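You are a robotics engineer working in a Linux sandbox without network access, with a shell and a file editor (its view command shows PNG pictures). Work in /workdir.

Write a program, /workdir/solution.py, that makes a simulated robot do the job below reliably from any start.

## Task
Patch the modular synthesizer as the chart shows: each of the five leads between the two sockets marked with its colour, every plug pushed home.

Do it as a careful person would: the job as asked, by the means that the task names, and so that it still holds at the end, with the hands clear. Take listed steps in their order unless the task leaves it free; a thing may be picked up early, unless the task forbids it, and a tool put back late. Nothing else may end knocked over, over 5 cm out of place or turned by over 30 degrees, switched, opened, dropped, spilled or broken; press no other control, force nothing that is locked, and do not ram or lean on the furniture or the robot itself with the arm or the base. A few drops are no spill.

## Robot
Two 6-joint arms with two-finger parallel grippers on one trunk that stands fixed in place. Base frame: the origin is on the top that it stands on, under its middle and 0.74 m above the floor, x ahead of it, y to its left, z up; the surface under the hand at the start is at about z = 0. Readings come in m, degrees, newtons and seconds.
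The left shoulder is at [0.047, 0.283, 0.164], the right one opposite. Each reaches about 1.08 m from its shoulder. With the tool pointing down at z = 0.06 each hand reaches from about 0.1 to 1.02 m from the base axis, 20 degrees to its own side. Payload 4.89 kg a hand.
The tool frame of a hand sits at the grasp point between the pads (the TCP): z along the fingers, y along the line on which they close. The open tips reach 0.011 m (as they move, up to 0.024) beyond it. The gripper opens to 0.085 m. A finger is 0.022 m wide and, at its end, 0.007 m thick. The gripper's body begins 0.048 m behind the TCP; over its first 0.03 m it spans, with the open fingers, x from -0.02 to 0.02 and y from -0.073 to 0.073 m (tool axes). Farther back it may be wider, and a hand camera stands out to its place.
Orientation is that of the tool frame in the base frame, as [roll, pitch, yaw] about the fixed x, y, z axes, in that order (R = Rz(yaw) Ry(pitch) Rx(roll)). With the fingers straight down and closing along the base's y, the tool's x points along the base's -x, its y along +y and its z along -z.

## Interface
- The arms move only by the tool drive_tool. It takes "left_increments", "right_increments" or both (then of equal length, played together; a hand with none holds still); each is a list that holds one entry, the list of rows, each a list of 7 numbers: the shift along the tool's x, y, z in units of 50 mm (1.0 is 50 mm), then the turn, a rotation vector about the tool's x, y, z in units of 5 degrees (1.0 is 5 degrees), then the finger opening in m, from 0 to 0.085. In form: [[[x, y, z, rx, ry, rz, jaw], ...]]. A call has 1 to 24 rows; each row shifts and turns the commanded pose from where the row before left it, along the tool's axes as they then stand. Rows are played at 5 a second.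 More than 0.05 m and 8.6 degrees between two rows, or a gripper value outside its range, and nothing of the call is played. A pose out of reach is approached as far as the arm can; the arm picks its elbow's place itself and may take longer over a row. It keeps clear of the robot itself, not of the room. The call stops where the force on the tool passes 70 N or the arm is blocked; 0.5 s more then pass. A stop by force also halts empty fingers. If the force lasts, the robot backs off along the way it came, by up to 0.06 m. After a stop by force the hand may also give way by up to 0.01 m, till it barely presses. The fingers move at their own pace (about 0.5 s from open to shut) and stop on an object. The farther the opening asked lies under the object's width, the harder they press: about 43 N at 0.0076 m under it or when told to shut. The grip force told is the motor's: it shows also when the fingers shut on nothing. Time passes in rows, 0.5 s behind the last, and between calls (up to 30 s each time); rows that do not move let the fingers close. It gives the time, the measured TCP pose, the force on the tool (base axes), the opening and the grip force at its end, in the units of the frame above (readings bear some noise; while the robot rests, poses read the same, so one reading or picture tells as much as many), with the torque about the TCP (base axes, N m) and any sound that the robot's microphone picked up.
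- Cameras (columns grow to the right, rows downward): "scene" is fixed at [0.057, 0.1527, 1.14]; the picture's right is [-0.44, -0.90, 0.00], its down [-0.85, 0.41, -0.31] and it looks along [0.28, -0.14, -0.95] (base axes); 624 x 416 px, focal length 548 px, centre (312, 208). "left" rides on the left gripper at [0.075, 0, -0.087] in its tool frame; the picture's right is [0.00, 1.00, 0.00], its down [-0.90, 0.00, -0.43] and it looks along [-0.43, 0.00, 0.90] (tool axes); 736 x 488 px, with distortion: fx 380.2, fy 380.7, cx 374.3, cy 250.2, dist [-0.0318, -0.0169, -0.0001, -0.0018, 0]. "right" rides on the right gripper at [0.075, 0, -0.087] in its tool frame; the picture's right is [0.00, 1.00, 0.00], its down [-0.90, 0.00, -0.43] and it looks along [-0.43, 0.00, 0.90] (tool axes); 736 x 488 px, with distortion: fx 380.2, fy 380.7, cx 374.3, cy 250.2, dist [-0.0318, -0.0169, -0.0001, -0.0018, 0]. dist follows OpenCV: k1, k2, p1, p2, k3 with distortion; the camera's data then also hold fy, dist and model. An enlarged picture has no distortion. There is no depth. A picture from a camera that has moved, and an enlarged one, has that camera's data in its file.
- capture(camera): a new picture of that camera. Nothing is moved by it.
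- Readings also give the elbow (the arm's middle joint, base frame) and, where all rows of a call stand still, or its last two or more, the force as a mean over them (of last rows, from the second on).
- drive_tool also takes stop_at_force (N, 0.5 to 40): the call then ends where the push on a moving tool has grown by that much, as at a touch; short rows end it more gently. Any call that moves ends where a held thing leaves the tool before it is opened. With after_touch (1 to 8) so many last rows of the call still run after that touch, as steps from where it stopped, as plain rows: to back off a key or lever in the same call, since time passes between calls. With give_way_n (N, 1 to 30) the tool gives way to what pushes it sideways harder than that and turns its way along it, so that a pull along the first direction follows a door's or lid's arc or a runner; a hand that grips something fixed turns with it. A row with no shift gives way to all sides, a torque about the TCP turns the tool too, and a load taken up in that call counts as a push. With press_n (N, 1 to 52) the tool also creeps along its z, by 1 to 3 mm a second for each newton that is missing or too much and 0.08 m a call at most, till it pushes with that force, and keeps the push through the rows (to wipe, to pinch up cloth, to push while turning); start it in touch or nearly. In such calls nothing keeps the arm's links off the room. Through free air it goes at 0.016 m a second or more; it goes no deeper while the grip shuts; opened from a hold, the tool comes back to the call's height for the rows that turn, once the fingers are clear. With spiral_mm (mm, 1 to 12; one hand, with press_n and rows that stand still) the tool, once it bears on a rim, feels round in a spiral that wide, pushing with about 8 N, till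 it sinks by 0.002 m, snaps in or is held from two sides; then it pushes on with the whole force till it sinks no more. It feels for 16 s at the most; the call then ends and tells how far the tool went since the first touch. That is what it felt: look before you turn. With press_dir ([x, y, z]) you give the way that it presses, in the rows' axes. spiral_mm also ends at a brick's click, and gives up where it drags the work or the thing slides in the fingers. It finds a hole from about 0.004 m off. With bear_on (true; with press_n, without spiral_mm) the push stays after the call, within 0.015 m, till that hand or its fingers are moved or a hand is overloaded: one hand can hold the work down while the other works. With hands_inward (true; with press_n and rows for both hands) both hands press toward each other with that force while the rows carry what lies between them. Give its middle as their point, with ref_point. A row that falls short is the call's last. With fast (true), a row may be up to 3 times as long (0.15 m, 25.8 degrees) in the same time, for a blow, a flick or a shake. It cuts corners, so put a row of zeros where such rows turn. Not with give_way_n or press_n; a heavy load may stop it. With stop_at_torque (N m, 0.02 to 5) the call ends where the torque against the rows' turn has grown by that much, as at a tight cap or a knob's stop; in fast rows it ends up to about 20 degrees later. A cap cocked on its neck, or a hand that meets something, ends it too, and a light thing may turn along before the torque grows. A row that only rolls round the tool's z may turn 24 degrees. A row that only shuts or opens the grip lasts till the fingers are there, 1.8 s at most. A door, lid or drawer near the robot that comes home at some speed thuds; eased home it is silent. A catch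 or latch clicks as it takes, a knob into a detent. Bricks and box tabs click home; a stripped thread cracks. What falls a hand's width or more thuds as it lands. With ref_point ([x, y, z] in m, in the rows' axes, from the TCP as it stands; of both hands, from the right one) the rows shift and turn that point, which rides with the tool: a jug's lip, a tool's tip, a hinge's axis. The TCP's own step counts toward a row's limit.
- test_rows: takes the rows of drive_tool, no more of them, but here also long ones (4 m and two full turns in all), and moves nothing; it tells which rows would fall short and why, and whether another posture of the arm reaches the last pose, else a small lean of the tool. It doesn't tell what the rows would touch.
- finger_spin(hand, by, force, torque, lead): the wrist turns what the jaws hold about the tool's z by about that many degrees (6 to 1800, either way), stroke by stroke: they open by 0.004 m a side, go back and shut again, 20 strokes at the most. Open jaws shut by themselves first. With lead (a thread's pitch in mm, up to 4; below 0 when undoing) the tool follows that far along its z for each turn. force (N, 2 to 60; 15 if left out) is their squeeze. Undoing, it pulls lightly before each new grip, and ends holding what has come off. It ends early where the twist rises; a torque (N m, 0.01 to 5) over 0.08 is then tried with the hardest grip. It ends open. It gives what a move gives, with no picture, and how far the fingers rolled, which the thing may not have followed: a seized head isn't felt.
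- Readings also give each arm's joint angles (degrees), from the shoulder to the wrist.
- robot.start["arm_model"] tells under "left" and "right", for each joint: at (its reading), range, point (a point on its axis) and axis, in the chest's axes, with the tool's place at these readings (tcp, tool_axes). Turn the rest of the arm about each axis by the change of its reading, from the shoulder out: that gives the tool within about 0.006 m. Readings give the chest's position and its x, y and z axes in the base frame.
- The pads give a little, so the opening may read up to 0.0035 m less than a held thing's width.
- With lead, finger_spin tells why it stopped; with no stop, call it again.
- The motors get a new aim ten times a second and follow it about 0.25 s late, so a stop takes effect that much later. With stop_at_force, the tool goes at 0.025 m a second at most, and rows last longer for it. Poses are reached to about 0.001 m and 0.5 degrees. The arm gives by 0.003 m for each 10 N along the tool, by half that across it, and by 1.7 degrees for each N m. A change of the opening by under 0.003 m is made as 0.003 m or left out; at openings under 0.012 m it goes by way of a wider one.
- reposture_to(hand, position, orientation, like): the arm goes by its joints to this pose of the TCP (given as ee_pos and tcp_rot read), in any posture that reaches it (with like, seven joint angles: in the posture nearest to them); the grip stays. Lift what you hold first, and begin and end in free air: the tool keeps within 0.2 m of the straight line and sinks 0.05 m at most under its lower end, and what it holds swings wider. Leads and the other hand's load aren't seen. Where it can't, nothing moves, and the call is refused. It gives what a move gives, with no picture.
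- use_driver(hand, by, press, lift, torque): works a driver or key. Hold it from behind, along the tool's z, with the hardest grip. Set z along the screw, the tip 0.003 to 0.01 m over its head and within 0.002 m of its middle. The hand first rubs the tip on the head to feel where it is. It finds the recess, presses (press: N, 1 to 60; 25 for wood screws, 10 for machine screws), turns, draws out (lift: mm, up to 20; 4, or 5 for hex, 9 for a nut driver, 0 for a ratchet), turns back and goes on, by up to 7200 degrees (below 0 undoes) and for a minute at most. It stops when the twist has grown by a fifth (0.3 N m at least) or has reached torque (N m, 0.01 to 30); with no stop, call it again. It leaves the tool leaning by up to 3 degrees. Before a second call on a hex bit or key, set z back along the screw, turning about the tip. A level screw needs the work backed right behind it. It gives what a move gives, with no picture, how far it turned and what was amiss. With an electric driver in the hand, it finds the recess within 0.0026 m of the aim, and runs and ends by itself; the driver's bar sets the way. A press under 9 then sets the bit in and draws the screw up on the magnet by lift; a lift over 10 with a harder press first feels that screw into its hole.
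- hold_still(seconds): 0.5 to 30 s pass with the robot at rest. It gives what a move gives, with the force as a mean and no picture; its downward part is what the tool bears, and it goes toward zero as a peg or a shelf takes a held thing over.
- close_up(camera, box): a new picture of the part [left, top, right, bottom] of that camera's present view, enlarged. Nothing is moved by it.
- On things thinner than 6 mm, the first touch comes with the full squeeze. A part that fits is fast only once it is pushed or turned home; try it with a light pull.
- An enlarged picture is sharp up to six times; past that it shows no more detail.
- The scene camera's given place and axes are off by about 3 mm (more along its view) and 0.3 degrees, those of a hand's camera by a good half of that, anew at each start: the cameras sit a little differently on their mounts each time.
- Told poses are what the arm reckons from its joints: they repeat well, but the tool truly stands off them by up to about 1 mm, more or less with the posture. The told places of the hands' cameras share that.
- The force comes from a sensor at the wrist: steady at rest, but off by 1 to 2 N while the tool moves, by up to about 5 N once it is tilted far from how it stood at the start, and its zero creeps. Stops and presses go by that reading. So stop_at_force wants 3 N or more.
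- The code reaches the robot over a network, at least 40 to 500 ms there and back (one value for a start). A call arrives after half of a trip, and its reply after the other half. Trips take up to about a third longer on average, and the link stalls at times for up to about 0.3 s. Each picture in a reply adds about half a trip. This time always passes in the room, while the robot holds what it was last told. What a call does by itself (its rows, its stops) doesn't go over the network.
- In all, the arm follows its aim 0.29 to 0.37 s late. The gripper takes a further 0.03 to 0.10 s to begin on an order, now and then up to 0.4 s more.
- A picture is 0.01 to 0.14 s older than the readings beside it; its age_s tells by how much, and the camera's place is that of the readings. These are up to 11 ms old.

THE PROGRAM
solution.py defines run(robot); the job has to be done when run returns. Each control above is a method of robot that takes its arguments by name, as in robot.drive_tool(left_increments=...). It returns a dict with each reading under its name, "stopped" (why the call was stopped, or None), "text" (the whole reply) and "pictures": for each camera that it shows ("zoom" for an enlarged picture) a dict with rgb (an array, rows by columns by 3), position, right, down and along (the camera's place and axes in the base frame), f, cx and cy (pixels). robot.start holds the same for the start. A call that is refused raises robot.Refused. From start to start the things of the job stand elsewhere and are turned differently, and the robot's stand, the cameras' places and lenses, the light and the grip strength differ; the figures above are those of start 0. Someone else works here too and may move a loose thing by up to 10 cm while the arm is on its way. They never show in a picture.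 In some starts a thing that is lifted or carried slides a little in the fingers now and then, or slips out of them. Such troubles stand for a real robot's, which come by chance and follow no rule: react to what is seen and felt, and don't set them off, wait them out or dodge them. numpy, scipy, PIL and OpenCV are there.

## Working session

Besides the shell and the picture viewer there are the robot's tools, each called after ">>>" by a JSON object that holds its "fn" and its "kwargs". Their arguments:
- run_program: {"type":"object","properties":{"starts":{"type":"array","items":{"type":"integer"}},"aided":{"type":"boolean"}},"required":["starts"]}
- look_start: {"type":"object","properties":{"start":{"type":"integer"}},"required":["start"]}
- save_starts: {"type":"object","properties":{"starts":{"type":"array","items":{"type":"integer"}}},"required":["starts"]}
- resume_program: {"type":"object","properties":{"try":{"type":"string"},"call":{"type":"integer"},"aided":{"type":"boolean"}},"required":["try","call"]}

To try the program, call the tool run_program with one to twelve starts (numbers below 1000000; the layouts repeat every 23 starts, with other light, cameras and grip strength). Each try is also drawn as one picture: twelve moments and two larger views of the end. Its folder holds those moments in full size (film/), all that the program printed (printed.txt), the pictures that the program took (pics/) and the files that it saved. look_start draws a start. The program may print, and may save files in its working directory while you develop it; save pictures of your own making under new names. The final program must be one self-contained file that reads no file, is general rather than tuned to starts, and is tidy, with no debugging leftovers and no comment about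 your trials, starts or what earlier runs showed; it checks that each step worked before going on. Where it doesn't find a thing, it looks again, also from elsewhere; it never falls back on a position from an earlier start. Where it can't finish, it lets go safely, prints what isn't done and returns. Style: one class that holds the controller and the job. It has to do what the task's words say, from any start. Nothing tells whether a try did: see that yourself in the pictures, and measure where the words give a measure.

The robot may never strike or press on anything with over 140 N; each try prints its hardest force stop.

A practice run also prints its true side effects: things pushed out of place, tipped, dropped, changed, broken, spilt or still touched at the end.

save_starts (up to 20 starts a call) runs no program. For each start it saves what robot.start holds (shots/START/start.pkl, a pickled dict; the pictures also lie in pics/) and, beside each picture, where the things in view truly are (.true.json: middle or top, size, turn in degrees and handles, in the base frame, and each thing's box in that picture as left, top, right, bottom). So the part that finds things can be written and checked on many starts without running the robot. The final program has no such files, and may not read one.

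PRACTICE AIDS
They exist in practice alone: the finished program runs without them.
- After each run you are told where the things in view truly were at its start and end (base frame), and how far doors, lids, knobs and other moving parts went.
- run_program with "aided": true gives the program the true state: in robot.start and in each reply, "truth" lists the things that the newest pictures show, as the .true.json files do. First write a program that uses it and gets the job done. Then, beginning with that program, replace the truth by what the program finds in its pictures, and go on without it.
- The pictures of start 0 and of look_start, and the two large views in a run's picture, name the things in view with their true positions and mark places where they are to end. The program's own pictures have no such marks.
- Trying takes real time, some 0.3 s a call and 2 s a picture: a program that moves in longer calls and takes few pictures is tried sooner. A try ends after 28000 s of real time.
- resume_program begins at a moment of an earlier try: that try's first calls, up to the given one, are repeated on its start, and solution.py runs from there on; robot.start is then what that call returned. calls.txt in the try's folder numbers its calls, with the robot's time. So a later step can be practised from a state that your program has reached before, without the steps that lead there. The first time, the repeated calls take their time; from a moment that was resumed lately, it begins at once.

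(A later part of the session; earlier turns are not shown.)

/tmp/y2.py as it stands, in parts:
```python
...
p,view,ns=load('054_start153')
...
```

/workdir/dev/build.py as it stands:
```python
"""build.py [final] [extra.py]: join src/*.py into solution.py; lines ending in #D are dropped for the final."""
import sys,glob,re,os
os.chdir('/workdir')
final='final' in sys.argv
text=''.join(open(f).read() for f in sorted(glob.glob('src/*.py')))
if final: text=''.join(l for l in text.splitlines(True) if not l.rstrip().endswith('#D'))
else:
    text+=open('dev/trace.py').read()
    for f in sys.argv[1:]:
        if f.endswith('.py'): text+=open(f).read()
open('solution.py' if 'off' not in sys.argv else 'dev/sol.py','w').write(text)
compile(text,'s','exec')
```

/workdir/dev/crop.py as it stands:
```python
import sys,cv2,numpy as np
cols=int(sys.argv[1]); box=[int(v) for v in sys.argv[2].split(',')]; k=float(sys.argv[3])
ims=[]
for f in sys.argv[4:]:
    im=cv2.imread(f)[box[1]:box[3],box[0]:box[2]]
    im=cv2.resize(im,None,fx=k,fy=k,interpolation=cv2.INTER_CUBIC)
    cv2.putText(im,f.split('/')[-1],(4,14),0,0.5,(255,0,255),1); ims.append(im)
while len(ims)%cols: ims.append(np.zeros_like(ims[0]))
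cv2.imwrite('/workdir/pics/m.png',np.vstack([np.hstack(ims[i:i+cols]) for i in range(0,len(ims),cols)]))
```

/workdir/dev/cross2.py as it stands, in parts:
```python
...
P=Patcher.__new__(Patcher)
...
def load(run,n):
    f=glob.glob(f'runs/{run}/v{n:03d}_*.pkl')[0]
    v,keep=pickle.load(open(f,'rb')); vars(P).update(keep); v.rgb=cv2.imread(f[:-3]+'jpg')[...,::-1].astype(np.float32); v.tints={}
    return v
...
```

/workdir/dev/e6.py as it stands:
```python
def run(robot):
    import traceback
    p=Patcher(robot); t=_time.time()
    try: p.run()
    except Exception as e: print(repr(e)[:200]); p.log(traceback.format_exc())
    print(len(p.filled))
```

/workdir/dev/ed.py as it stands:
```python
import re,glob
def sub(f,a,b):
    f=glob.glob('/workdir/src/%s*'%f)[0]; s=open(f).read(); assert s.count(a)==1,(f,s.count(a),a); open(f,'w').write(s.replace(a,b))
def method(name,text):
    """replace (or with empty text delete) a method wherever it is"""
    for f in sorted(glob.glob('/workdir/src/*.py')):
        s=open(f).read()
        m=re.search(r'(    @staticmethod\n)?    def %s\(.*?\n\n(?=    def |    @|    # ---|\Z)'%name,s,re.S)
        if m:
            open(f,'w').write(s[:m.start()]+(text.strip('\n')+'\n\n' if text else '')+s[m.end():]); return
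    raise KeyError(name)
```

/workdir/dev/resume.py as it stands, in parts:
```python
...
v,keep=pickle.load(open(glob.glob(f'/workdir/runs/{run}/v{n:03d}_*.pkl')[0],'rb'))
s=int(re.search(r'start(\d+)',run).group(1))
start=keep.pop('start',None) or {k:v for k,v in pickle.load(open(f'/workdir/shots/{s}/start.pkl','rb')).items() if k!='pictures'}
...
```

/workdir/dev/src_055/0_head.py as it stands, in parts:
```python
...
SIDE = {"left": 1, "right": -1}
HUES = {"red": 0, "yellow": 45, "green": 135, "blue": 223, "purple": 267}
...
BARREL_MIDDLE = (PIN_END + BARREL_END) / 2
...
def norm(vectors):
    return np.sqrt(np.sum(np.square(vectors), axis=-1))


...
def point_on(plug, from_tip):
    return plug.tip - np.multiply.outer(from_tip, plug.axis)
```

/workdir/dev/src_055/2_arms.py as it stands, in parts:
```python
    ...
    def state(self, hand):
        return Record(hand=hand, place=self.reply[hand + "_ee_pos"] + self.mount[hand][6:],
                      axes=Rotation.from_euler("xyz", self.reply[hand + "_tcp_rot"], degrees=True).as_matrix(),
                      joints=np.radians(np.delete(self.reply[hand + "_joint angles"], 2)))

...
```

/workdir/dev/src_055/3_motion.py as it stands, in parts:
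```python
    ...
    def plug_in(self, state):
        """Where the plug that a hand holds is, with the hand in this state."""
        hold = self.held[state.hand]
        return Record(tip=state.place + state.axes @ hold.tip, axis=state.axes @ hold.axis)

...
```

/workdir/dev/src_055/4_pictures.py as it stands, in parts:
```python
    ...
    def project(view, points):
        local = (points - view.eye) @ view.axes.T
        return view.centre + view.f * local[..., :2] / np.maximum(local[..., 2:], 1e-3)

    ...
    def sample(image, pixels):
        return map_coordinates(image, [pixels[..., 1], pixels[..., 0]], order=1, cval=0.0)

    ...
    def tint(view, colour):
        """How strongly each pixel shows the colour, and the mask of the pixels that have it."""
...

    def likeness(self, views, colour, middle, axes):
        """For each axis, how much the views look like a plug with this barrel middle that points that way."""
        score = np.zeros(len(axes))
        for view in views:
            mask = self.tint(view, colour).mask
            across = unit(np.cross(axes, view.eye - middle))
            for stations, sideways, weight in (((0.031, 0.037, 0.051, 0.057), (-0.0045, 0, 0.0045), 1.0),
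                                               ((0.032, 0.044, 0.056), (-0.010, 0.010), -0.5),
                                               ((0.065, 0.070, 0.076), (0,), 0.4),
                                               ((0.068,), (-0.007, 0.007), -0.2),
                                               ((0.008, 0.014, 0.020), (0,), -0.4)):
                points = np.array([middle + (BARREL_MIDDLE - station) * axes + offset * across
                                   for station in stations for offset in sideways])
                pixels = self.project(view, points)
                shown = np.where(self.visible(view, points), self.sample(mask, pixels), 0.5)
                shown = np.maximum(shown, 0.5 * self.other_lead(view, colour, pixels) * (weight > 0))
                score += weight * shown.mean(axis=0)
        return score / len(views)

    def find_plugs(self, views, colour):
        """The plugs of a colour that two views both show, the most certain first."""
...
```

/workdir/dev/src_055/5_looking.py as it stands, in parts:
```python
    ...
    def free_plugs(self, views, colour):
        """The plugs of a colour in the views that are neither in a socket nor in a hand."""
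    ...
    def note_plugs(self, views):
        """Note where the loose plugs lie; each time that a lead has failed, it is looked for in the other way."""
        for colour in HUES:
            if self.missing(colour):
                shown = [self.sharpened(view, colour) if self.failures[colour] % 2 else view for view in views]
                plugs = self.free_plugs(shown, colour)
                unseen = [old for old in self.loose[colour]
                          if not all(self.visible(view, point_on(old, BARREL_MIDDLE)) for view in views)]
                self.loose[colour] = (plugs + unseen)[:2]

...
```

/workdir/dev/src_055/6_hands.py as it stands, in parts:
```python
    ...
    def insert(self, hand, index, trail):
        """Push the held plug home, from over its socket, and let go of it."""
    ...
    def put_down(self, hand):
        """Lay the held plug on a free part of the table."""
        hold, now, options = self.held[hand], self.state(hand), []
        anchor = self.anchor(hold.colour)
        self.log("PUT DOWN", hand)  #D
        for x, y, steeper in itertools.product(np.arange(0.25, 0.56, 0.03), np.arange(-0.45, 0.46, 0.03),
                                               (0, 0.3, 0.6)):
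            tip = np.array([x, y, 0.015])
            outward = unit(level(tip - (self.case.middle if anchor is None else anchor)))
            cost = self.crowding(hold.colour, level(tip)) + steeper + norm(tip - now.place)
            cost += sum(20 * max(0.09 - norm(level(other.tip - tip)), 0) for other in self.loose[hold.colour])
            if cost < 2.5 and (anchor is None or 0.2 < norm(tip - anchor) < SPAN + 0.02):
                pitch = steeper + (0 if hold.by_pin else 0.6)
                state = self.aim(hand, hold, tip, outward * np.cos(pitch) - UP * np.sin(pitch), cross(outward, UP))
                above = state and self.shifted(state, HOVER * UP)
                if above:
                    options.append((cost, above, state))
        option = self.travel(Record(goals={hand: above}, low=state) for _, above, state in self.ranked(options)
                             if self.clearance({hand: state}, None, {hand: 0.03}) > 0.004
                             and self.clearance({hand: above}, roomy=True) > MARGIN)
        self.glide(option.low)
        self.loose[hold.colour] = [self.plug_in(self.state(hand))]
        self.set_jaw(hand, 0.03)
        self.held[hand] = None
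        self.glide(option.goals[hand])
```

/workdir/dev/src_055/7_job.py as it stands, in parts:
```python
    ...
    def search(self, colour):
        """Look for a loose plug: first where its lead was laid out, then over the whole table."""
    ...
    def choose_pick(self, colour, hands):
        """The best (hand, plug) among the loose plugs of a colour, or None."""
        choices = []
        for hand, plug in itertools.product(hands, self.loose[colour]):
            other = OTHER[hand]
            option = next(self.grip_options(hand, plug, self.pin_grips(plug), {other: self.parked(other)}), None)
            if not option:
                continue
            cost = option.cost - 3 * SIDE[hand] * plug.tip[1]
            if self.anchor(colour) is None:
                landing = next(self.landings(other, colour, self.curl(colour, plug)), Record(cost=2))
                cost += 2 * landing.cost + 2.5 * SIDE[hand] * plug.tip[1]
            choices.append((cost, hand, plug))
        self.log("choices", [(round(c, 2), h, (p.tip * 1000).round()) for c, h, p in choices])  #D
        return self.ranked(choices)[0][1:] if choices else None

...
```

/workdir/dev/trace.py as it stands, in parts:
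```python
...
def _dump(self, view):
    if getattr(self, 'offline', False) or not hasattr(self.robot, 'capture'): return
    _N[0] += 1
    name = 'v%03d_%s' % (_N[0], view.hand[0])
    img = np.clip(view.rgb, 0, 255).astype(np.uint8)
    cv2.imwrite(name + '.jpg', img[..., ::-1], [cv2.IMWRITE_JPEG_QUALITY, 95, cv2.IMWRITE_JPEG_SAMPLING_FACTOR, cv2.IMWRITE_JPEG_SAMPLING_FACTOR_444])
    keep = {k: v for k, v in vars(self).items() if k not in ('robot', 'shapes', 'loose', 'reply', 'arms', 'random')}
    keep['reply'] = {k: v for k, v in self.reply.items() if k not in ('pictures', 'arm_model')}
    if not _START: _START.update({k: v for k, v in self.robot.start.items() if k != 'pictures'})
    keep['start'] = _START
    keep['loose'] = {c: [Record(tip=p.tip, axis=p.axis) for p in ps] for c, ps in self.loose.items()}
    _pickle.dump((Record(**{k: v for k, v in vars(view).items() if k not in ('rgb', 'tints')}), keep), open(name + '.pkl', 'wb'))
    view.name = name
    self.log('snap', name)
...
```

>>> {"fn": "run_program", "kwargs": {"starts": [15,38,61,84,153,1004], "aided": true}}

```text
start 15: the program ran to its end; ended at 157 s after 72 calls; force stops 0; side effects: patch blue b is still touched; picture: runs/061_start15/film.png
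truly, at the start (base frame, m): red patch lead middle [0.193, 0.301, 0.003]; red patch plug middle [0.165, 0.174, 0.007], turned 31.0 degrees; red patch plug middle [0.213, 0.173, 0.007], turned 166.0 degrees; yellow patch lead middle [0.366, 0.359, 0.005]; yellow patch plug middle [0.297, 0.242, 0.007], turned 156.0 degrees; yellow patch plug middle [0.344, 0.238, 0.007], turned 158.0 degrees; blue patch lead middle [0.412, -0.454, 0.005]; blue patch plug middle [0.32, -0.365, 0.007], turned 32.0 degrees; blue patch plug middle [0.357, -0.335, 0.007], turned 44.0 degrees; green patch lead middle [0.454, 0.371, 0.005]; green patch plug middle [0.479, 0.246, 0.007], turned -161.0 degrees; green patch plug middle [0.525, 0.26, 0.007], turned 25.0 degrees; purple patch lead middle [0.435, -0.437, 0.005]; purple patch plug middle [0.431, -0.309, 0.007], turned -13.0 degrees; purple patch plug middle [0.478, -0.313, 0.007], turned 175.0 degrees; patch chart middle [0.629, -0.051, 0.133], turned -89.0 degrees
truly, at the end (base frame, m): red patch lead middle [0.193, 0.301, 0.003]; red patch plug middle [0.165, 0.174, 0.007], turned 31.0 degrees; red patch plug middle [0.213, 0.173, 0.007], turned 166.0 degrees; yellow patch lead middle [0.366, 0.359, 0.005]; yellow patch plug middle [0.297, 0.242, 0.007], turned 156.0 degrees; yellow patch plug middle [0.344, 0.238, 0.007], turned 158.0 degrees; blue patch lead middle [0.367, -0.206, 0.463]; blue patch plug middle [0.386, -0.225, 0.242], turned 28.0 degrees; blue patch plug middle [0.35, -0.272, 0.599], turned -105.0 degrees; green patch lead middle [0.454, 0.371, 0.005]; green patch plug middle [0.479, 0.246, 0.007], turned -161.0 degrees; green patch plug middle [0.525, 0.26, 0.007], turned 25.0 degrees; purple patch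 lead middle [0.297, -0.269, 0.004]; purple patch plug middle [0.412, -0.234, 0.007], turned -60.0 degrees; purple patch plug middle [0.425, -0.263, 0.009], turned 5.0 degrees
blue

start 38: the program ran to its end; ended at 167 s after 70 calls; force stops 0; side effects: patch purple b is still touched; picture: runs/061_start38/film.png
truly, at the start (base frame, m): red patch lead middle [0.193, 0.301, 0.003]; red patch plug middle [0.165, 0.174, 0.007], turned 31.0 degrees; red patch plug middle [0.213, 0.173, 0.007], turned 166.0 degrees; yellow patch lead middle [0.366, 0.359, 0.005]; yellow patch plug middle [0.297, 0.242, 0.007], turned 156.0 degrees; yellow patch plug middle [0.344, 0.238, 0.007], turned 158.0 degrees; blue patch lead middle [0.412, -0.454, 0.005]; blue patch plug middle [0.32, -0.365, 0.007], turned 32.0 degrees; blue patch plug middle [0.357, -0.335, 0.007], turned 44.0 degrees; green patch lead middle [0.454, 0.371, 0.005]; green patch plug middle [0.479, 0.246, 0.007], turned -161.0 degrees; green patch plug middle [0.525, 0.26, 0.007], turned 25.0 degrees; purple patch lead middle [0.435, -0.437, 0.005]; purple patch plug middle [0.431, -0.309, 0.007], turned -13.0 degrees; purple patch plug middle [0.478, -0.313, 0.007], turned 175.0 degrees; patch chart middle [0.629, -0.051, 0.133], turned -89.0 degrees
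truly, at the end (base frame, m): red patch lead middle [0.193, 0.301, 0.003]; red patch plug middle [0.165, 0.174, 0.007], turned 31.0 degrees; red patch plug middle [0.213, 0.173, 0.007], turned 166.0 degrees; yellow patch lead middle [0.366, 0.359, 0.005]; yellow patch plug middle [0.297, 0.242, 0.007], turned 156.0 degrees; yellow patch plug middle [0.344, 0.238, 0.007], turned 158.0 degrees; blue patch lead middle [0.465, -0.406, 0.005]; blue patch plug middle [0.349, -0.354, 0.007], turned 78.0 degrees; blue patch plug middle [0.379, -0.321, 0.007], turned 41.0 degrees; green patch lead middle [0.454, 0.371, 0.005]; green patch plug middle [0.479, 0.246, 0.007], turned -161.0 degrees; green patch plug middle [0.525, 0.26, 0.007], turned 25.0 degrees; purple patch lead middle [0.44, -0.397, 0.459]; purple patch plug middle [0.407, -0.39, 0.239], turned -107.0 degrees; purple patch plug middle [0.449, -0.33, 0.6], turned 97.0 degrees; patch chart middle [0.629, -0.051, 0.133], turned -89.0 degrees
purple

start 61: the program ran to its end; ended at 154 s after 68 calls; force stops 0; side effects: patch purple b is still touched; picture: runs/061_start61/film.png
truly, at the start (base frame, m): red patch lead middle [0.193, 0.301, 0.003]; red patch plug middle [0.165, 0.174, 0.007], turned 31.0 degrees; red patch plug middle [0.213, 0.173, 0.007], turned 166.0 degrees; yellow patch lead middle [0.366, 0.359, 0.005]; yellow patch plug middle [0.344, 0.238, 0.007], turned 158.0 degrees; blue patch lead middle [0.412, -0.454, 0.005]; blue patch plug middle [0.32, -0.364, 0.007], turned 32.0 degrees; blue patch plug middle [0.357, -0.335, 0.007], turned 45.0 degrees; green patch lead middle [0.454, 0.371, 0.005]; green patch plug middle [0.479, 0.246, 0.007],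 turned -161.0 degrees; green patch plug middle [0.525, 0.26, 0.007], turned 25.0 degrees; purple patch lead middle [0.435, -0.437, 0.005]; purple patch plug middle [0.431, -0.309, 0.007], turned -13.0 degrees; purple patch plug middle [0.478, -0.313, 0.007], turned 175.0 degrees; patch chart middle [0.629, -0.05, 0.133], turned -89.0 degrees
truly, at the end (base frame, m): red patch lead middle [0.193, 0.301, 0.003]; red patch plug middle [0.165, 0.174, 0.007], turned 31.0 degrees; red patch plug middle [0.213, 0.173, 0.007], turned 166.0 degrees; yellow patch lead middle [0.366, 0.359, 0.005]; yellow patch plug middle [0.297, 0.243, 0.007], turned 156.0 degrees; yellow patch plug middle [0.344, 0.238, 0.007], turned 158.0 degrees; blue patch lead middle [0.463, -0.41, 0.005]; blue patch plug middle [0.348, -0.359, 0.007], turned 87.0 degrees; blue patch plug middle [0.376, -0.323, 0.007], turned 42.0 degrees; green patch lead middle [0.454, 0.371, 0.005]; green patch plug middle [0.479, 0.246, 0.007], turned -161.0 degrees; green patch plug middle [0.525, 0.26, 0.007], turned 25.0 degrees; purple patch lead middle [0.469, -0.402, 0.46]; purple patch plug middle [0.472, -0.402, 0.238], turned -101.0 degrees; purple patch plug middle [0.449, -0.329, 0.599], turned 100.0 degrees; patch chart middle [0.629, -0.05, 0.133], turned -89.0 degrees
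purple

start 84: the program ran to its end; ended at 178 s after 69 calls; force stops 0; side effects: patch purple b is still touched; picture: runs/061_start84/film.png
truly, at the start (base frame, m): red patch lead middle [0.193, 0.301, 0.003]; red patch plug middle [0.165, 0.174, 0.007], turned 31.0 degrees; red patch plug middle [0.213, 0.173, 0.007], turned 166.0 degrees; yellow patch lead middle [0.366, 0.359, 0.005]; yellow patch plug middle [0.297, 0.243, 0.007], turned 156.0 degrees; yellow patch plug middle [0.344, 0.238, 0.007], turned 158.0 degrees; blue patch lead middle [0.412, -0.454, 0.005]; blue patch plug middle [0.32, -0.364, 0.007], turned 32.0 degrees; blue patch plug middle [0.357, -0.335, 0.007], turned 45.0 degrees; green patch lead middle [0.454, 0.371, 0.005]; green patch plug middle [0.479, 0.246, 0.007], turned -161.0 degrees; green patch plug middle [0.525, 0.26, 0.007], turned 25.0 degrees; purple patch lead middle [0.435, -0.437, 0.005]; purple patch plug middle [0.431, -0.309, 0.007], turned -13.0 degrees; purple patch plug middle [0.478, -0.313, 0.007], turned 175.0 degrees; patch chart middle [0.629, -0.05, 0.133], turned -89.0 degrees
truly, at the end (base frame, m): red patch lead middle [0.193, 0.301, 0.003]; red patch plug middle [0.165, 0.174, 0.007], turned 31.0 degrees; red patch plug middle [0.213, 0.173, 0.007], turned 166.0 degrees; yellow patch lead middle [0.366, 0.359, 0.005]; yellow patch plug middle [0.297, 0.243, 0.007], turned 156.0 degrees; yellow patch plug middle [0.344, 0.238, 0.007], turned 158.0 degrees; blue patch lead middle [0.47, -0.401, 0.005]; blue patch plug middle [0.353, -0.352, 0.007], turned 82.0 degrees; blue patch plug middle [0.38, -0.318, 0.007], turned 44.0 degrees; green patch lead middle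 [0.454, 0.371, 0.005]; green patch plug middle [0.479, 0.246, 0.007], turned -161.0 degrees; green patch plug middle [0.525, 0.26, 0.007], turned 25.0 degrees; purple patch lead middle [0.452, -0.405, 0.455]; purple patch plug middle [0.428, -0.413, 0.234], turned -101.0 degrees; purple patch plug middle [0.45, -0.327, 0.6], turned 104.0 degrees; patch chart middle [0.629, -0.05, 0.133], turned -89.0 degrees
purple

start 153: the program ran to its end; ended at 173 s after 72 calls; force stops 0; side effects: patch blue b is still touched; picture: runs/061_start153/film.png
truly, at the start (base frame, m): red patch lead middle [0.193, 0.301, 0.003]; red patch plug middle [0.165, 0.174, 0.007], turned 31.0 degrees; red patch plug middle [0.213, 0.173, 0.007], turned 166.0 degrees; yellow patch lead middle [0.366, 0.359, 0.005]; blue patch lead middle [0.412, -0.454, 0.005]; blue patch plug middle [0.32, -0.364, 0.007], turned 32.0 degrees; blue patch plug middle [0.357, -0.335, 0.007], turned 45.0 degrees; green patch lead middle [0.454, 0.371, 0.005]; green patch plug middle [0.479, 0.246, 0.007], turned -161.0 degrees; green patch plug middle [0.525, 0.26, 0.007], turned 25.0 degrees; purple patch lead middle [0.435, -0.437, 0.005]; purple patch plug middle [0.431, -0.309, 0.007], turned -13.0 degrees; purple patch plug middle [0.478, -0.313, 0.007], turned 175.0 degrees; patch chart middle [0.629, -0.05, 0.133], turned -89.0 degrees
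truly, at the end (base frame, m): red patch lead middle [0.193, 0.301, 0.003]; red patch plug middle [0.165, 0.174, 0.007], turned 31.0 degrees; red patch plug middle [0.213, 0.173, 0.007], turned 166.0 degrees; yellow patch lead middle [0.366, 0.359, 0.005]; blue patch lead middle [0.361, -0.204, 0.463]; blue patch plug middle [0.366, -0.219, 0.242], turned 21.0 degrees; blue patch plug middle [0.351, -0.272, 0.6], turned -108.0 degrees; green patch lead middle [0.454, 0.371, 0.005]; green patch plug middle [0.525, 0.26, 0.007], turned 25.0 degrees; purple patch lead middle [0.283, -0.226, 0.02]; purple patch plug middle [0.41, -0.229, 0.007], turned -93.0 degrees; purple patch plug middle [0.406, -0.243, 0.007], turned -94.0 degrees
blue

start 1004: the program ran to its end; ended at 175 s after 72 calls; force stops 0; side effects: patch blue b is still touched; picture: runs/061_start1004/film.png
truly, at the start (base frame, m): yellow patch lead middle [0.366, 0.359, 0.005]; blue patch lead middle [0.412, -0.454, 0.005]; blue patch plug middle [0.32, -0.365, 0.007], turned 32.0 degrees; blue patch plug middle [0.357, -0.335, 0.007], turned 44.0 degrees; green patch lead middle [0.454, 0.371, 0.005]; green patch plug middle [0.479, 0.246, 0.007], turned -161.0 degrees; green patch plug middle [0.525, 0.26, 0.007], turned 25.0 degrees; purple patch lead middle [0.435, -0.437, 0.005]; purple patch plug middle [0.431, -0.309, 0.007], turned -13.0 degrees; purple patch plug middle [0.478, -0.313, 0.007], turned 175.0 degrees; patch chart middle [0.629, -0.051, 0.133], turned -89.0 degrees
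truly, at the end (base frame, m): red patch lead middle [0.193, 0.301, 0.003]; red patch plug middle [0.165, 0.174, 0.007], turned 31.0 degrees; red patch plug middle [0.213, 0.173, 0.007], turned 166.0 degrees; yellow patch lead middle [0.366, 0.359, 0.005]; yellow patch plug middle [0.297, 0.242, 0.007], turned 156.0 degrees; blue patch lead middle [0.36, -0.203, 0.462]; blue patch plug middle [0.364, -0.211, 0.24], turned 24.0 degrees; blue patch plug middle [0.351, -0.273, 0.599], turned -105.0 degrees; green patch lead middle [0.454, 0.371, 0.005]; green patch plug middle [0.479, 0.246, 0.007], turned -161.0 degrees; green patch plug middle [0.525, 0.26, 0.007], turned 25.0 degrees; purple patch lead middle [0.303, -0.228, 0.021]; purple patch plug middle [0.425, -0.223, 0.008], turned -89.0 degrees; purple patch plug middle [0.431, -0.242, 0.007], turned -91.0 degrees
blue
```

```bash
cd /workdir; python3 dev/crop.py 8 220,0,520,380 0.8 $(for s in 15 153 1004 38 61 84; do ls runs/061_start$s/v*.jpg | tail -4; done)
```

```text
(no output)
```

View /workdir/pics/m.png

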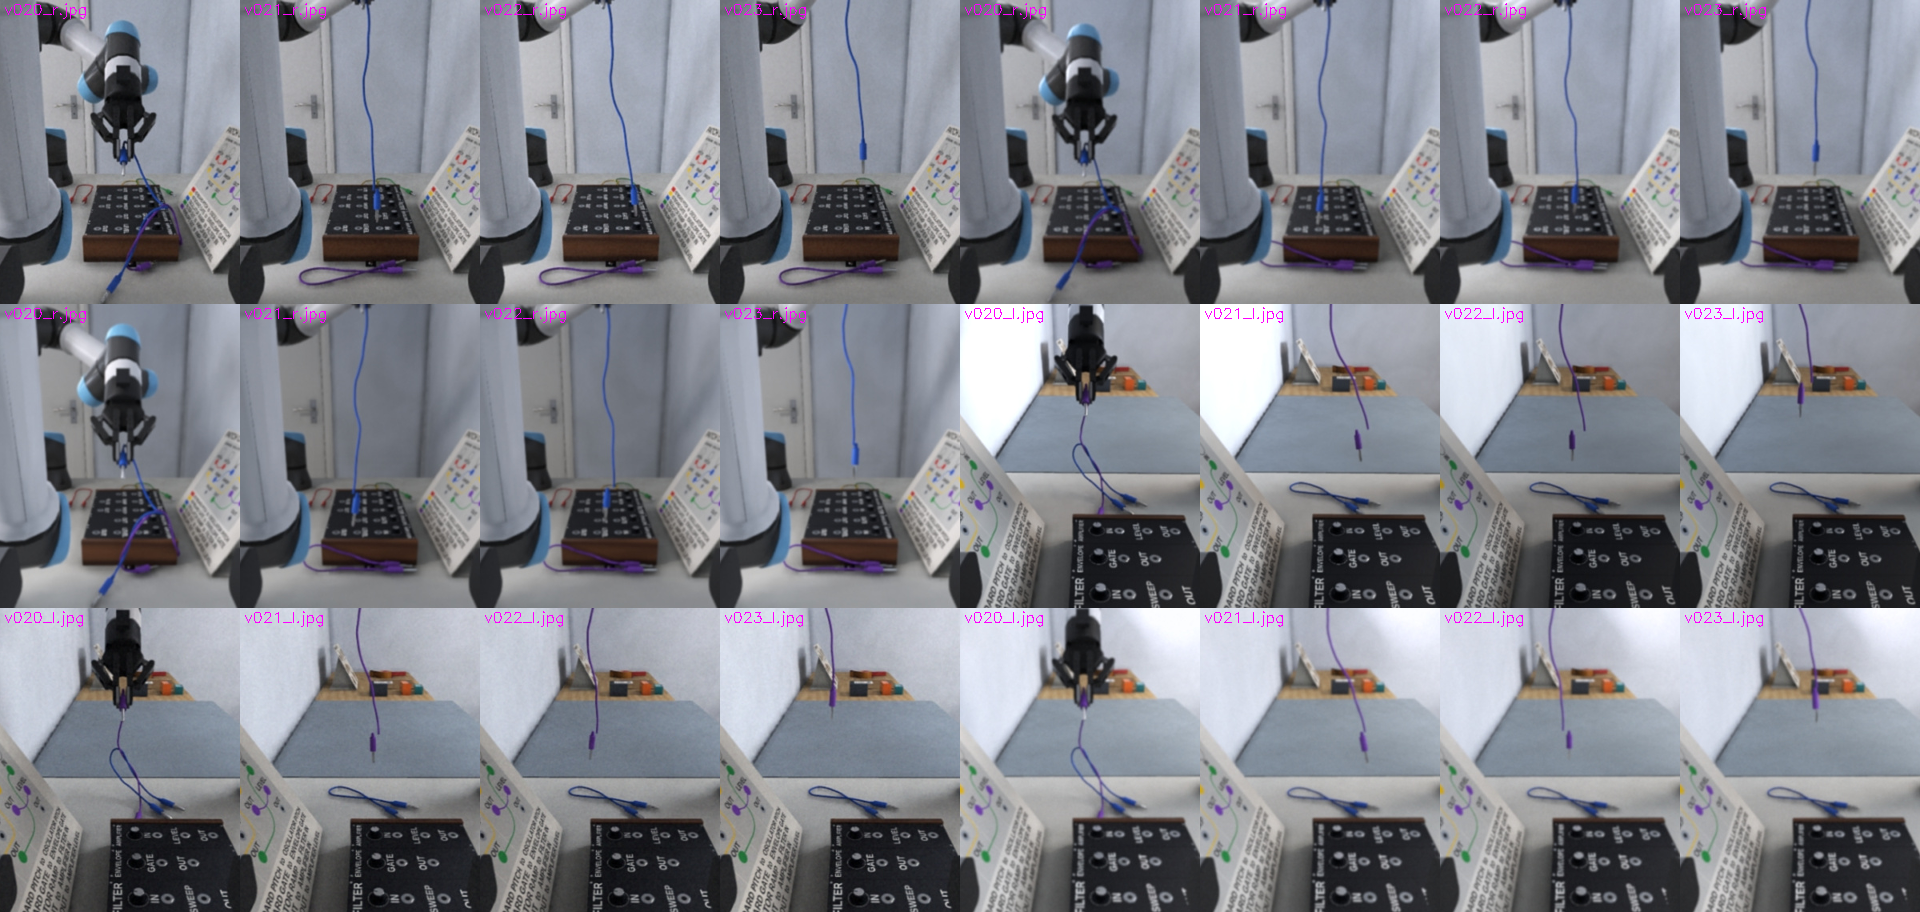

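```bash
cd /workdir; cat > dev/p56.py <<'E'
from ed import *
sub('4','''    def likeness(self, views, colour, middle, axes):''','''    def lies_on_top(self, view, colour, plug):
        """Whether a plug's cable passes over another lead before it passes under one, and so cuts it in two."""
        pieces = {name: cv2.connectedComponents(self.tint(view, name).mask.astype(np.uint8))[1] for name in HUES}
        own = pieces.pop(colour)
        label = self.sample(own, np.round(self.project(view, point_on(plug, [BARREL_MIDDLE]))))[0]
        beside = cv2.dilate((own == label).astype(np.uint8), np.ones((9, 9))) > 0
        return label > 0 and any(np.sum(np.bincount(labels.ravel())[np.unique(labels[beside])][1:] > 40) > 1
                                 for labels in pieces.values())

    def likeness(self, views, colour, middle, axes):''')
E
dev/py dev/p56.py; python3 dev/build.py off; cat > dev/cross3.py <<'E'
import glob,re,pickle,numpy as np,sys,collections,cv2
sys.path.insert(0,'dev')
from cross2 import *
P.log=lambda *a:None
P.robot=None
runs=sorted(glob.glob(sys.argv[1]))
for d in runs:
    n=int(re.search(r'start(\d+)',d).group(1))
    snaps=[];done=[];out=[]
    for l in open(d+'/log.txt').read().splitlines():
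        m=re.search(r'snap v(\d+)_.',l)
        if m: snaps.append(int(m.group(1)))
        m=re.search(r'PICK \w+ (\w+) \[(.*?)\]',l)
        if m and m.group(1) not in done:
            c=m.group(1); done.append(c); picked=np.array([float(x) for x in m.group(2).split()])/1000
            views=[load(d[5:],k) for k in snaps[-2:]]
            plugs=sorted(P.find_plugs(views,c)[:2],key=lambda q:norm(q.tip-picked))
            r=[''.join(str(int(P.lies_on_top(v,c,q))) for v in views) for q in plugs]
            if '1' in ''.join(r): out.append(f"v{snaps[-2]} {c} {r}")
    print(n%23,d[5:],' | '.join(out),flush=True)
E
(dev/py dev/cross3.py 'runs/051_*' & dev/py dev/cross3.py 'runs/053_*' & dev/py dev/cross3.py 'runs/055_*' & dev/py dev/cross3.py 'runs/044_*'; wait) | sort -n
```

```text
0 044_start115 
0 053_start138 
1 044_start116 v31 green ['00', '11']
1 053_start139 v31 green ['00', '11']
2 044_start117 
2 053_start140 
3 044_start118 
3 053_start141 
4 044_start119 
4 053_start142 
5 044_start120 
5 044_start74 
5 044_start97 
5 053_start143 
6 044_start121 v31 green ['11', '00']
6 053_start144 v31 green ['11', '00']
7 044_start122 
7 053_start145 
8 044_start123 
8 053_start146 
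9 053_start147 
10 053_start148 
12 051_start12 v31 green ['11', '00']
12 055_start150 v31 green ['11', '00']
12 055_start35 v31 green ['11', '00']
13 051_start13 v31 green ['11', '00']
14 051_start14 v59 yellow ['01', '11']
15 051_start15 v31 purple ['00', '11'] | v47 green ['00', '11'] | v63 blue ['11', '11']
15 055_start153 v31 purple ['00', '11'] | v57 green ['01', '00'] | v73 blue ['11']
15 055_start38 v31 purple ['00', '11'] | v51 green ['01', '00'] | v67 blue ['11', '00']
15 055_start61 v31 purple ['00', '11'] | v47 green ['00', '11'] | v63 blue ['11', '11']
15 055_start84 v38 purple ['00', '11'] | v54 green ['00', '11'] | v70 blue ['11', '11']
16 051_start16 
17 051_start17 v15 purple ['00', '11']
18 051_start18 
19 051_start19 
20 051_start20 v47 red ['10', '10']
21 051_start21 v31 purple ['00', '11']
21 055_start159 v38 purple ['00', '11']
22 051_start22 v50 red ['11', '11']
22 055_start160 v47 red ['11', '11']
22 055_start45 v47 red ['11', '11']
```

```bash
cd /workdir; cat > dev/p57.py <<'E'
from ed import *
sub('5','''                plugs = self.free_plugs(shown, colour)
''','''                plugs = self.free_plugs(shown, colour)
                for plug in plugs:
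                    plug.on_top = any(self.lies_on_top(view, colour, plug) for view in views)
''')
sub('7','''        """The best (hand, plug) among the loose plugs of a colour, or None."""''',
'''        """The best (hand, plug) among the loose plugs of a colour, or None.

        Of two leads that are twisted together, the end that lies on top comes away; the other would tie them.
        """''')
sub('7','''                cost += 2 * landing.cost + 2.5 * SIDE[hand] * plug.tip[1]''','''                cost += 2 * landing.cost + 2.5 * SIDE[hand] * plug.tip[1] - 0.8 * plug.on_top''')
sub('7','''(round(c, 2), h, (p.tip * 1000).round()) for c, h, p in choices''','''(round(c, 2), h, (p.tip * 1000).round(), int(p.on_top)) for c, h, p in choices''')
sub('6','''        self.loose[hold.colour] = [self.plug_in(self.state(hand))]''','''        self.loose[hold.colour] = [Record(**vars(self.plug_in(self.state(hand))), on_top=False)]''')
E
dev/py dev/p57.py; sed -i 's/Record(tip=p.tip, axis=p.axis) for p in ps/Record(tip=p.tip, axis=p.axis, on_top=p.on_top) for p in ps/' dev/trace.py
sed -i "s/^s=int(re.search/for ps in keep['loose'].values():\n    for q in ps: q.on_top=getattr(q,'on_top',False)\n&/" dev/resume.py; grep -n "self.loose\[" src/*.py | grep " = " | cut -c1-170; python3 dev/build.py dev/e6.py
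```

```text
src/5_looking.py:61:                unseen = [old for old in self.loose[colour]
src/5_looking.py:63:                self.loose[colour] = (plugs + unseen)[:2]
src/6_hands.py:105:        self.loose[colour] = [other for other in self.loose[colour] if norm(other.tip - plug.tip) > 0.005]
src/6_hands.py:139:            self.loose[colour] = []
src/6_hands.py:333:        self.loose[colour] = []
src/6_hands.py:584:        self.loose[hold.colour] = [Record(**vars(self.plug_in(self.state(hand))), on_top=False)]
src/7_job.py:45:        plug = self.loose[colour][0]
src/7_job.py:50:            self.loose[colour] = []
src/7_job.py:124:                    self.loose[self.filled.pop(other)] = []
src/7_job.py:136:                self.loose[self.held[hand].colour], self.held[hand] = [], None
src/7_job.py:162:        self.loose[self.held[hand].colour], self.held[hand] = [], None
```

>>> {"fn": "run_program", "kwargs": {"starts": [84,153,61,176,199,159,139,17]}}

```text
start 84: the program ran to its end; ended at 1763 s after 728 calls; force stops 0; side effects: none; picture: runs/062_start84/film.png
truly, at the start (base frame, m): red patch lead middle [0.193, 0.301, 0.003]; red patch plug middle [0.165, 0.174, 0.007], turned 31.0 degrees; red patch plug middle [0.213, 0.173, 0.007], turned 166.0 degrees; yellow patch lead middle [0.366, 0.359, 0.005]; yellow patch plug middle [0.297, 0.243, 0.007], turned 156.0 degrees; yellow patch plug middle [0.344, 0.238, 0.007], turned 158.0 degrees; blue patch lead middle [0.412, -0.454, 0.005]; blue patch plug middle [0.32, -0.364, 0.007], turned 32.0 degrees; blue patch plug middle [0.357, -0.335, 0.007], turned 45.0 degrees; green patch lead middle [0.454, 0.371, 0.005]; green patch plug middle [0.479, 0.246, 0.007], turned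 -161.0 degrees; green patch plug middle [0.525, 0.26, 0.007], turned 25.0 degrees; purple patch lead middle [0.435, -0.437, 0.005]; purple patch plug middle [0.431, -0.309, 0.007], turned -13.0 degrees; purple patch plug middle [0.478, -0.313, 0.007], turned 175.0 degrees; patch chart middle [0.629, -0.05, 0.133], turned -89.0 degrees
truly, at the end (base frame, m): red patch lead middle [0.441, 0.132, 0.124]; red patch plug middle [0.387, 0.133, 0.066], turned -119.0 degrees; red patch plug middle [0.387, 0.059, 0.066], turned -3.0 degrees; yellow patch lead middle [0.318, -0.003, 0.114]; yellow patch plug middle [0.387, -0.089, 0.066], turned 81.0 degrees; yellow patch plug middle [0.337, 0.133, 0.066], turned 142.0 degrees; blue patch lead middle [0.396, 0.076, 0.129]; blue patch plug middle [0.337, 0.059, 0.066], turned 46.0 degrees; blue patch plug middle [0.387, -0.015, 0.066], turned 136.0 degrees; green patch lead middle [0.37, -0.064, 0.122]; green patch plug middle [0.287, -0.015, 0.066], turned -51.0 degrees; green patch plug middle [0.387, -0.163, 0.066], turned 83.0 degrees; purple patch lead middle [0.33, -0.187, 0.095]; purple patch plug middle [0.337, -0.089, 0.066], turned 135.0 degrees; purple patch plug middle [0.337, -0.163, 0.066], turned 136.0 degrees
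10

start 153: the program ran to its end; ended at 1967 s after 836 calls; force stops 0; side effects: none; picture: runs/062_start153/film.png
truly, at the start (base frame, m): red patch lead middle [0.193, 0.301, 0.003]; red patch plug middle [0.165, 0.174, 0.007], turned 31.0 degrees; red patch plug middle [0.213, 0.173, 0.007], turned 166.0 degrees; yellow patch lead middle [0.366, 0.359, 0.005]; blue patch lead middle [0.412, -0.454, 0.005]; blue patch plug middle [0.32, -0.364, 0.007], turned 32.0 degrees; blue patch plug middle [0.357, -0.335, 0.007], turned 45.0 degrees; green patch lead middle [0.454, 0.371, 0.005]; green patch plug middle [0.479, 0.246, 0.007], turned -161.0 degrees; green patch plug middle [0.525, 0.26, 0.007], turned 25.0 degrees; purple patch lead middle [0.435, -0.437, 0.005]; purple patch plug middle [0.431, -0.309, 0.007], turned -13.0 degrees; purple patch plug middle [0.478, -0.313, 0.007], turned 175.0 degrees; patch chart middle [0.629, -0.05, 0.133], turned -89.0 degrees
truly, at the end (base frame, m): red patch lead middle [0.437, 0.136, 0.111]; red patch plug middle [0.387, 0.133, 0.066], turned -120.0 degrees; red patch plug middle [0.387, 0.059, 0.066], turned -44.0 degrees; yellow patch lead middle [0.368, 0.008, 0.106]; yellow patch plug middle [0.337, 0.133, 0.066], turned 99.0 degrees; yellow patch plug middle [0.387, -0.089, 0.066], turned 66.0 degrees; blue patch lead middle [0.396, 0.073, 0.134]; blue patch plug middle [0.337, 0.059, 0.066], turned 43.0 degrees; blue patch plug middle [0.387, -0.015, 0.066], turned 139.0 degrees; green patch lead middle [0.3, -0.13, 0.117]; green patch plug middle [0.287, -0.015, 0.066], turned 20.0 degrees; green patch plug middle [0.387, -0.163, 0.066], turned 77.0 degrees; purple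 patch lead middle [0.312, -0.185, 0.098]; purple patch plug middle [0.337, -0.089, 0.066], turned 135.0 degrees; purple patch plug middle [0.337, -0.163, 0.066], turned 120.0 degrees
10

start 61: the program ran to its end; ended at 1530 s after 708 calls; force stops 0; side effects: none; picture: runs/062_start61/film.png
truly, at the start (base frame, m): red patch lead middle [0.193, 0.301, 0.003]; red patch plug middle [0.165, 0.174, 0.007], turned 31.0 degrees; red patch plug middle [0.213, 0.173, 0.007], turned 166.0 degrees; yellow patch lead middle [0.366, 0.359, 0.005]; yellow patch plug middle [0.344, 0.238, 0.007], turned 158.0 degrees; blue patch lead middle [0.412, -0.454, 0.005]; blue patch plug middle [0.32, -0.364, 0.007], turned 32.0 degrees; blue patch plug middle [0.357, -0.335, 0.007], turned 45.0 degrees; green patch lead middle [0.454, 0.371, 0.005]; green patch plug middle [0.479, 0.246, 0.007], turned -161.0 degrees; green patch plug middle [0.525, 0.26, 0.007], turned 25.0 degrees; purple patch lead middle [0.435, -0.437, 0.005]; purple patch plug middle [0.431, -0.309, 0.007], turned -13.0 degrees; purple patch plug middle [0.478, -0.313, 0.007], turned 175.0 degrees; patch chart middle [0.629, -0.05, 0.133], turned -89.0 degrees
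truly, at the end (base frame, m): red patch lead middle [0.436, 0.138, 0.117]; red patch plug middle [0.387, 0.133, 0.066], turned -120.0 degrees; red patch plug middle [0.387, 0.059, 0.066], turned -46.0 degrees; yellow patch lead middle [0.394, 0.027, 0.137]; yellow patch plug middle [0.337, 0.133, 0.066], turned -26.0 degrees; yellow patch plug middle [0.387, -0.089, 0.066], turned 67.0 degrees; blue patch lead middle [0.395, 0.071, 0.139]; blue patch plug middle [0.337, 0.059, 0.066], turned 47.0 degrees; blue patch plug middle [0.387, -0.015, 0.066], turned 136.0 degrees; green patch lead middle [0.299, -0.128, 0.121]; green patch plug middle [0.287, -0.015, 0.066], turned 21.0 degrees; green patch plug middle [0.387, -0.163, 0.066], turned 82.0 degrees; purple patch lead middle [0.33, -0.187, 0.094]; purple patch plug middle [0.337, -0.089, 0.066], turned 136.0 degrees; purple patch plug middle [0.337, -0.163, 0.066], turned 135.0 degrees
10

start 176: the program ran to its end; ended at 2517 s after 1099 calls; force stops 0; side effects: none; picture: runs/062_start176/film.png
truly, at the start (base frame, m): red patch lead middle [0.193, 0.301, 0.003]; red patch plug middle [0.165, 0.174, 0.007], turned 31.0 degrees; red patch plug middle [0.213, 0.173, 0.007], turned 166.0 degrees; yellow patch lead middle [0.366, 0.359, 0.005]; yellow patch plug middle [0.297, 0.242, 0.007], turned 156.0 degrees; yellow patch plug middle [0.344, 0.238, 0.007], turned 158.0 degrees; blue patch lead middle [0.412, -0.454, 0.005]; blue patch plug middle [0.32, -0.365, 0.007], turned 32.0 degrees; blue patch plug middle [0.357, -0.335, 0.007], turned 44.0 degrees; green patch lead middle [0.454, 0.371, 0.005]; green patch plug middle [0.479, 0.246, 0.007], turned -161.0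 degrees; green patch plug middle [0.525, 0.26, 0.007], turned 25.0 degrees; purple patch lead middle [0.435, -0.437, 0.005]; purple patch plug middle [0.431, -0.309, 0.007], turned -13.0 degrees; purple patch plug middle [0.478, -0.313, 0.007], turned 175.0 degrees; patch chart middle [0.629, -0.051, 0.133], turned -89.0 degrees
truly, at the end (base frame, m): red patch lead middle [0.437, 0.136, 0.127]; red patch plug middle [0.387, 0.133, 0.066], turned -121.0 degrees; red patch plug middle [0.387, 0.059, 0.066], turned -34.0 degrees; yellow patch lead middle [0.323, -0.001, 0.092]; yellow patch plug middle [0.387, -0.089, 0.066], turned 24.0 degrees; yellow patch plug middle [0.337, 0.133, 0.066], turned 112.0 degrees; blue patch lead middle [0.383, 0.076, 0.125]; blue patch plug middle [0.337, 0.059, 0.066], turned 53.0 degrees; blue patch plug middle [0.387, -0.015, 0.066], turned 121.0 degrees; green patch lead middle [0.355, -0.065, 0.116]; green patch plug middle [0.287, -0.015, 0.066], turned -81.0 degrees; green patch plug middle [0.387, -0.163, 0.066], turned 69.0 degrees; purple patch lead middle [0.307, -0.152, 0.126]; purple patch plug middle [0.337, -0.163, 0.066], turned 105.0 degrees; purple patch plug middle [0.337, -0.089, 0.066], turned -51.0 degrees
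10

start 199: the program ran to its end; ended at 1898 s after 765 calls; force stops 0; side effects: none; picture: runs/062_start199/film.png
truly, at the start (base frame, m): red patch lead middle [0.193, 0.301, 0.003]; red patch plug middle [0.165, 0.174, 0.007], turned 31.0 degrees; red patch plug middle [0.213, 0.173, 0.007], turned 166.0 degrees; yellow patch lead middle [0.366, 0.359, 0.005]; yellow patch plug middle [0.297, 0.242, 0.007], turned 156.0 degrees; yellow patch plug middle [0.344, 0.238, 0.007], turned 158.0 degrees; blue patch lead middle [0.412, -0.454, 0.005]; blue patch plug middle [0.32, -0.365, 0.007], turned 32.0 degrees; blue patch plug middle [0.357, -0.335, 0.007], turned 44.0 degrees; green patch lead middle [0.454, 0.371, 0.005]; green patch plug middle [0.479, 0.246, 0.007], turned -161.0 degrees; green patch plug middle [0.525, 0.26, 0.007], turned 25.0 degrees; purple patch lead middle [0.435, -0.437, 0.005]; purple patch plug middle [0.431, -0.309, 0.007], turned -13.0 degrees; purple patch plug middle [0.478, -0.313, 0.007], turned 175.0 degrees; patch chart middle [0.629, -0.051, 0.133], turned -89.0 degrees
truly, at the end (base frame, m): red patch lead middle [0.441, 0.132, 0.111]; red patch plug middle [0.387, 0.133, 0.066], turned -121.0 degrees; red patch plug middle [0.387, 0.059, 0.066], turned -32.0 degrees; yellow patch lead middle [0.341, 0.003, 0.108]; yellow patch plug middle [0.387, -0.089, 0.066], turned 13.0 degrees; yellow patch plug middle [0.337, 0.133, 0.066], turned -134.0 degrees; blue patch lead middle [0.393, 0.074, 0.131]; blue patch plug middle [0.337, 0.059, 0.066], turned 49.0 degrees; blue patch plug middle [0.387, -0.015, 0.066], turned 135.0 degrees; green patch lead middle [0.297, -0.128, 0.128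]; green patch plug middle [0.287, -0.015, 0.066], turned -3.0 degrees; green patch plug middle [0.387, -0.163, 0.066], turned 83.0 degrees; purple patch lead middle [0.33, -0.187, 0.095]; purple patch plug middle [0.337, -0.089, 0.066], turned 136.0 degrees; purple patch plug middle [0.337, -0.163, 0.066], turned 135.0 degrees
10

start 159: the program ran to its end; ended at 1595 s after 688 calls; force stops 0; side effects: none; picture: runs/062_start159/film.png
truly, at the start (base frame, m): red patch lead middle [0.208, 0.253, 0.003]; red patch plug middle [0.136, 0.145, 0.007], turned 10.0 degrees; red patch plug middle [0.18, 0.126, 0.007], turned 145.0 degrees; yellow patch lead middle [0.323, 0.412, 0.003]; yellow patch plug middle [0.319, 0.282, 0.007], turned 28.0 degrees; yellow patch plug middle [0.367, 0.29, 0.007], turned -178.0 degrees; blue patch lead middle [0.373, -0.446, 0.004]; blue patch plug middle [0.349, -0.318, 0.007], turned -16.0 degrees; blue patch plug middle [0.397, -0.318, 0.007], turned 46.0 degrees; green patch lead middle [0.414, 0.365, 0.003]; green patch plug middle [0.419, 0.236, 0.007], turned 142.0 degrees; green patch plug middle [0.466, 0.247, 0.007], turned 159.0 degrees; purple patch lead middle [0.422, -0.4, 0.004]; purple patch plug middle [0.446, -0.273, 0.007], turned 161.0 degrees; purple patch plug middle [0.49, -0.289, 0.007], turned 158.0 degrees; patch chart middle [0.626, -0.025, 0.133], turned -89.0 degrees
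truly, at the end (base frame, m): red patch lead middle [0.372, 0.153, 0.1]; red patch plug middle [0.387, 0.059, 0.066], turned 169.0 degrees; red patch plug middle [0.387, 0.133, 0.066], turned -137.0 degrees; yellow patch lead middle [0.375, 0.012, 0.121]; yellow patch plug middle [0.337, 0.133, 0.066], turned 101.0 degrees; yellow patch plug middle [0.387, -0.089, 0.066], turned 66.0 degrees; blue patch lead middle [0.406, 0.066, 0.131]; blue patch plug middle [0.337, 0.059, 0.066], turned -139.0 degrees; blue patch plug middle [0.387, -0.015, 0.066], turned -138.0 degrees; green patch lead middle [0.314, -0.138, 0.098]; green patch plug middle [0.387, -0.163, 0.066], turned 130.0 degrees; green patch plug middle [0.287, -0.015, 0.066], turned -163.0 degrees; purple patch lead middle [0.334, -0.186, 0.093]; purple patch plug middle [0.337, -0.089, 0.066], turned 100.0 degrees; purple patch plug middle [0.337, -0.163, 0.066], turned 146.0 degrees
10

start 139: the program ran to its end; ended at 1582 s after 739 calls; force stops 0; side effects: none; picture: runs/062_start139/film.png
truly, at the start (base frame, m): red patch lead middle [0.089, 0.234, 0.003]; red patch plug middle [0.131, 0.112, 0.007], turned 63.0 degrees; red patch plug middle [0.172, 0.135, 0.007], turned -162.0 degrees; yellow patch lead middle [0.446, 0.399, 0.006]; yellow patch plug middle [0.364, 0.302, 0.007], turned -25.0 degrees; yellow patch plug middle [0.403, 0.275, 0.007], turned -46.0 degrees; blue patch lead middle [0.241, -0.349, 0.003]; blue patch plug middle [0.187, -0.232, 0.007], turned 4.0 degrees; blue patch plug middle [0.233, -0.22, 0.007], turned -148.0 degrees; green patch lead middle [0.479, 0.393, 0.005]; green patch plug middle [0.512, 0.268, 0.007], turned -157.0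 degrees; green patch plug middle [0.562, 0.292, 0.007], turned -152.0 degrees; purple patch lead middle [0.449, -0.443, 0.003]; purple patch plug middle [0.359, -0.35, 0.007], turned 11.0 degrees; purple patch plug middle [0.399, -0.324, 0.007], turned 16.0 degrees; patch chart middle [0.624, -0.019, 0.133], turned -92.0 degrees
truly, at the end (base frame, m): red patch lead middle [0.36, 0.153, 0.097]; red patch plug middle [0.387, 0.059, 0.066], turned 171.0 degrees; red patch plug middle [0.387, 0.133, 0.066], turned -95.0 degrees; yellow patch lead middle [0.402, 0.033, 0.12]; yellow patch plug middle [0.387, -0.089, 0.066], turned -180.0 degrees; yellow patch plug middle [0.337, 0.133, 0.066], turned -154.0 degrees; blue patch lead middle [0.384, 0.08, 0.127]; blue patch plug middle [0.337, 0.059, 0.066], turned -122.0 degrees; blue patch plug middle [0.387, -0.015, 0.066], turned -122.0 degrees; green patch lead middle [0.298, -0.132, 0.116]; green patch plug middle [0.287, -0.015, 0.066], turned 7.0 degrees; green patch plug middle [0.387, -0.163, 0.066], turned 69.0 degrees; purple patch lead middle [0.328, -0.188, 0.099]; purple patch plug middle [0.337, -0.089, 0.066], turned -150.0 degrees; purple patch plug middle [0.337, -0.163, 0.066], turned 120.0 degrees
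10

start 17: the program ran to its end; ended at 1731 s after 736 calls; force stops 0; side effects: none; picture: runs/062_start17/film.png
truly, at the start (base frame, m): red patch lead middle [0.285, 0.395, 0.003]; red patch plug middle [0.248, 0.271, 0.007], turned 27.0 degrees; red patch plug middle [0.296, 0.265, 0.007], turned 162.0 degrees; yellow patch lead middle [0.382, 0.385, 0.003]; yellow patch plug middle [0.353, 0.258, 0.007], turned 17.0 degrees; yellow patch plug middle [0.401, 0.256, 0.007], turned 171.0 degrees; blue patch lead middle [0.311, -0.381, 0.004]; blue patch plug middle [0.229, -0.282, 0.007], turned 32.0 degrees; blue patch plug middle [0.267, -0.258, 0.007], turned 27.0 degrees; green patch lead middle [0.536, 0.386, 0.003]; green patch plug middle [0.453, 0.287, 0.007], turned 100.0 degrees; green patch plug middle [0.495, 0.263, 0.007], turned 117.0 degrees; purple patch lead middle [0.361, -0.426, 0.004]; purple patch plug middle [0.349, -0.297, 0.007], turned 38.0 degrees; purple patch plug middle [0.397, -0.301, 0.007], turned -22.0 degrees; patch chart middle [0.622, -0.092, 0.133], turned -92.0 degrees
truly, at the end (base frame, m): red patch lead middle [0.449, 0.096, 0.092]; red patch plug middle [0.387, 0.133, 0.066], turned 38.0 degrees; red patch plug middle [0.387, 0.059, 0.066], turned -133.0 degrees; yellow patch lead middle [0.4, 0.046, 0.131]; yellow patch plug middle [0.337, 0.133, 0.066], turned -125.0 degrees; yellow patch plug middle [0.387, -0.089, 0.066], turned -48.0 degrees; blue patch lead middle [0.381, 0.079, 0.133]; blue patch plug middle [0.337, 0.059, 0.066], turned -110.0 degrees; blue patch plug middle [0.387, -0.015, 0.066], turned -102.0 degrees; green patch lead middle [0.321, -0.133, 0.104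]; green patch plug middle [0.287, -0.015, 0.066], turned 54.0 degrees; green patch plug middle [0.387, -0.163, 0.066], turned 79.0 degrees; purple patch lead middle [0.375, -0.172, 0.101]; purple patch plug middle [0.337, -0.163, 0.066], turned 90.0 degrees; purple patch plug middle [0.337, -0.089, 0.066], turned 47.0 degrees
10
```

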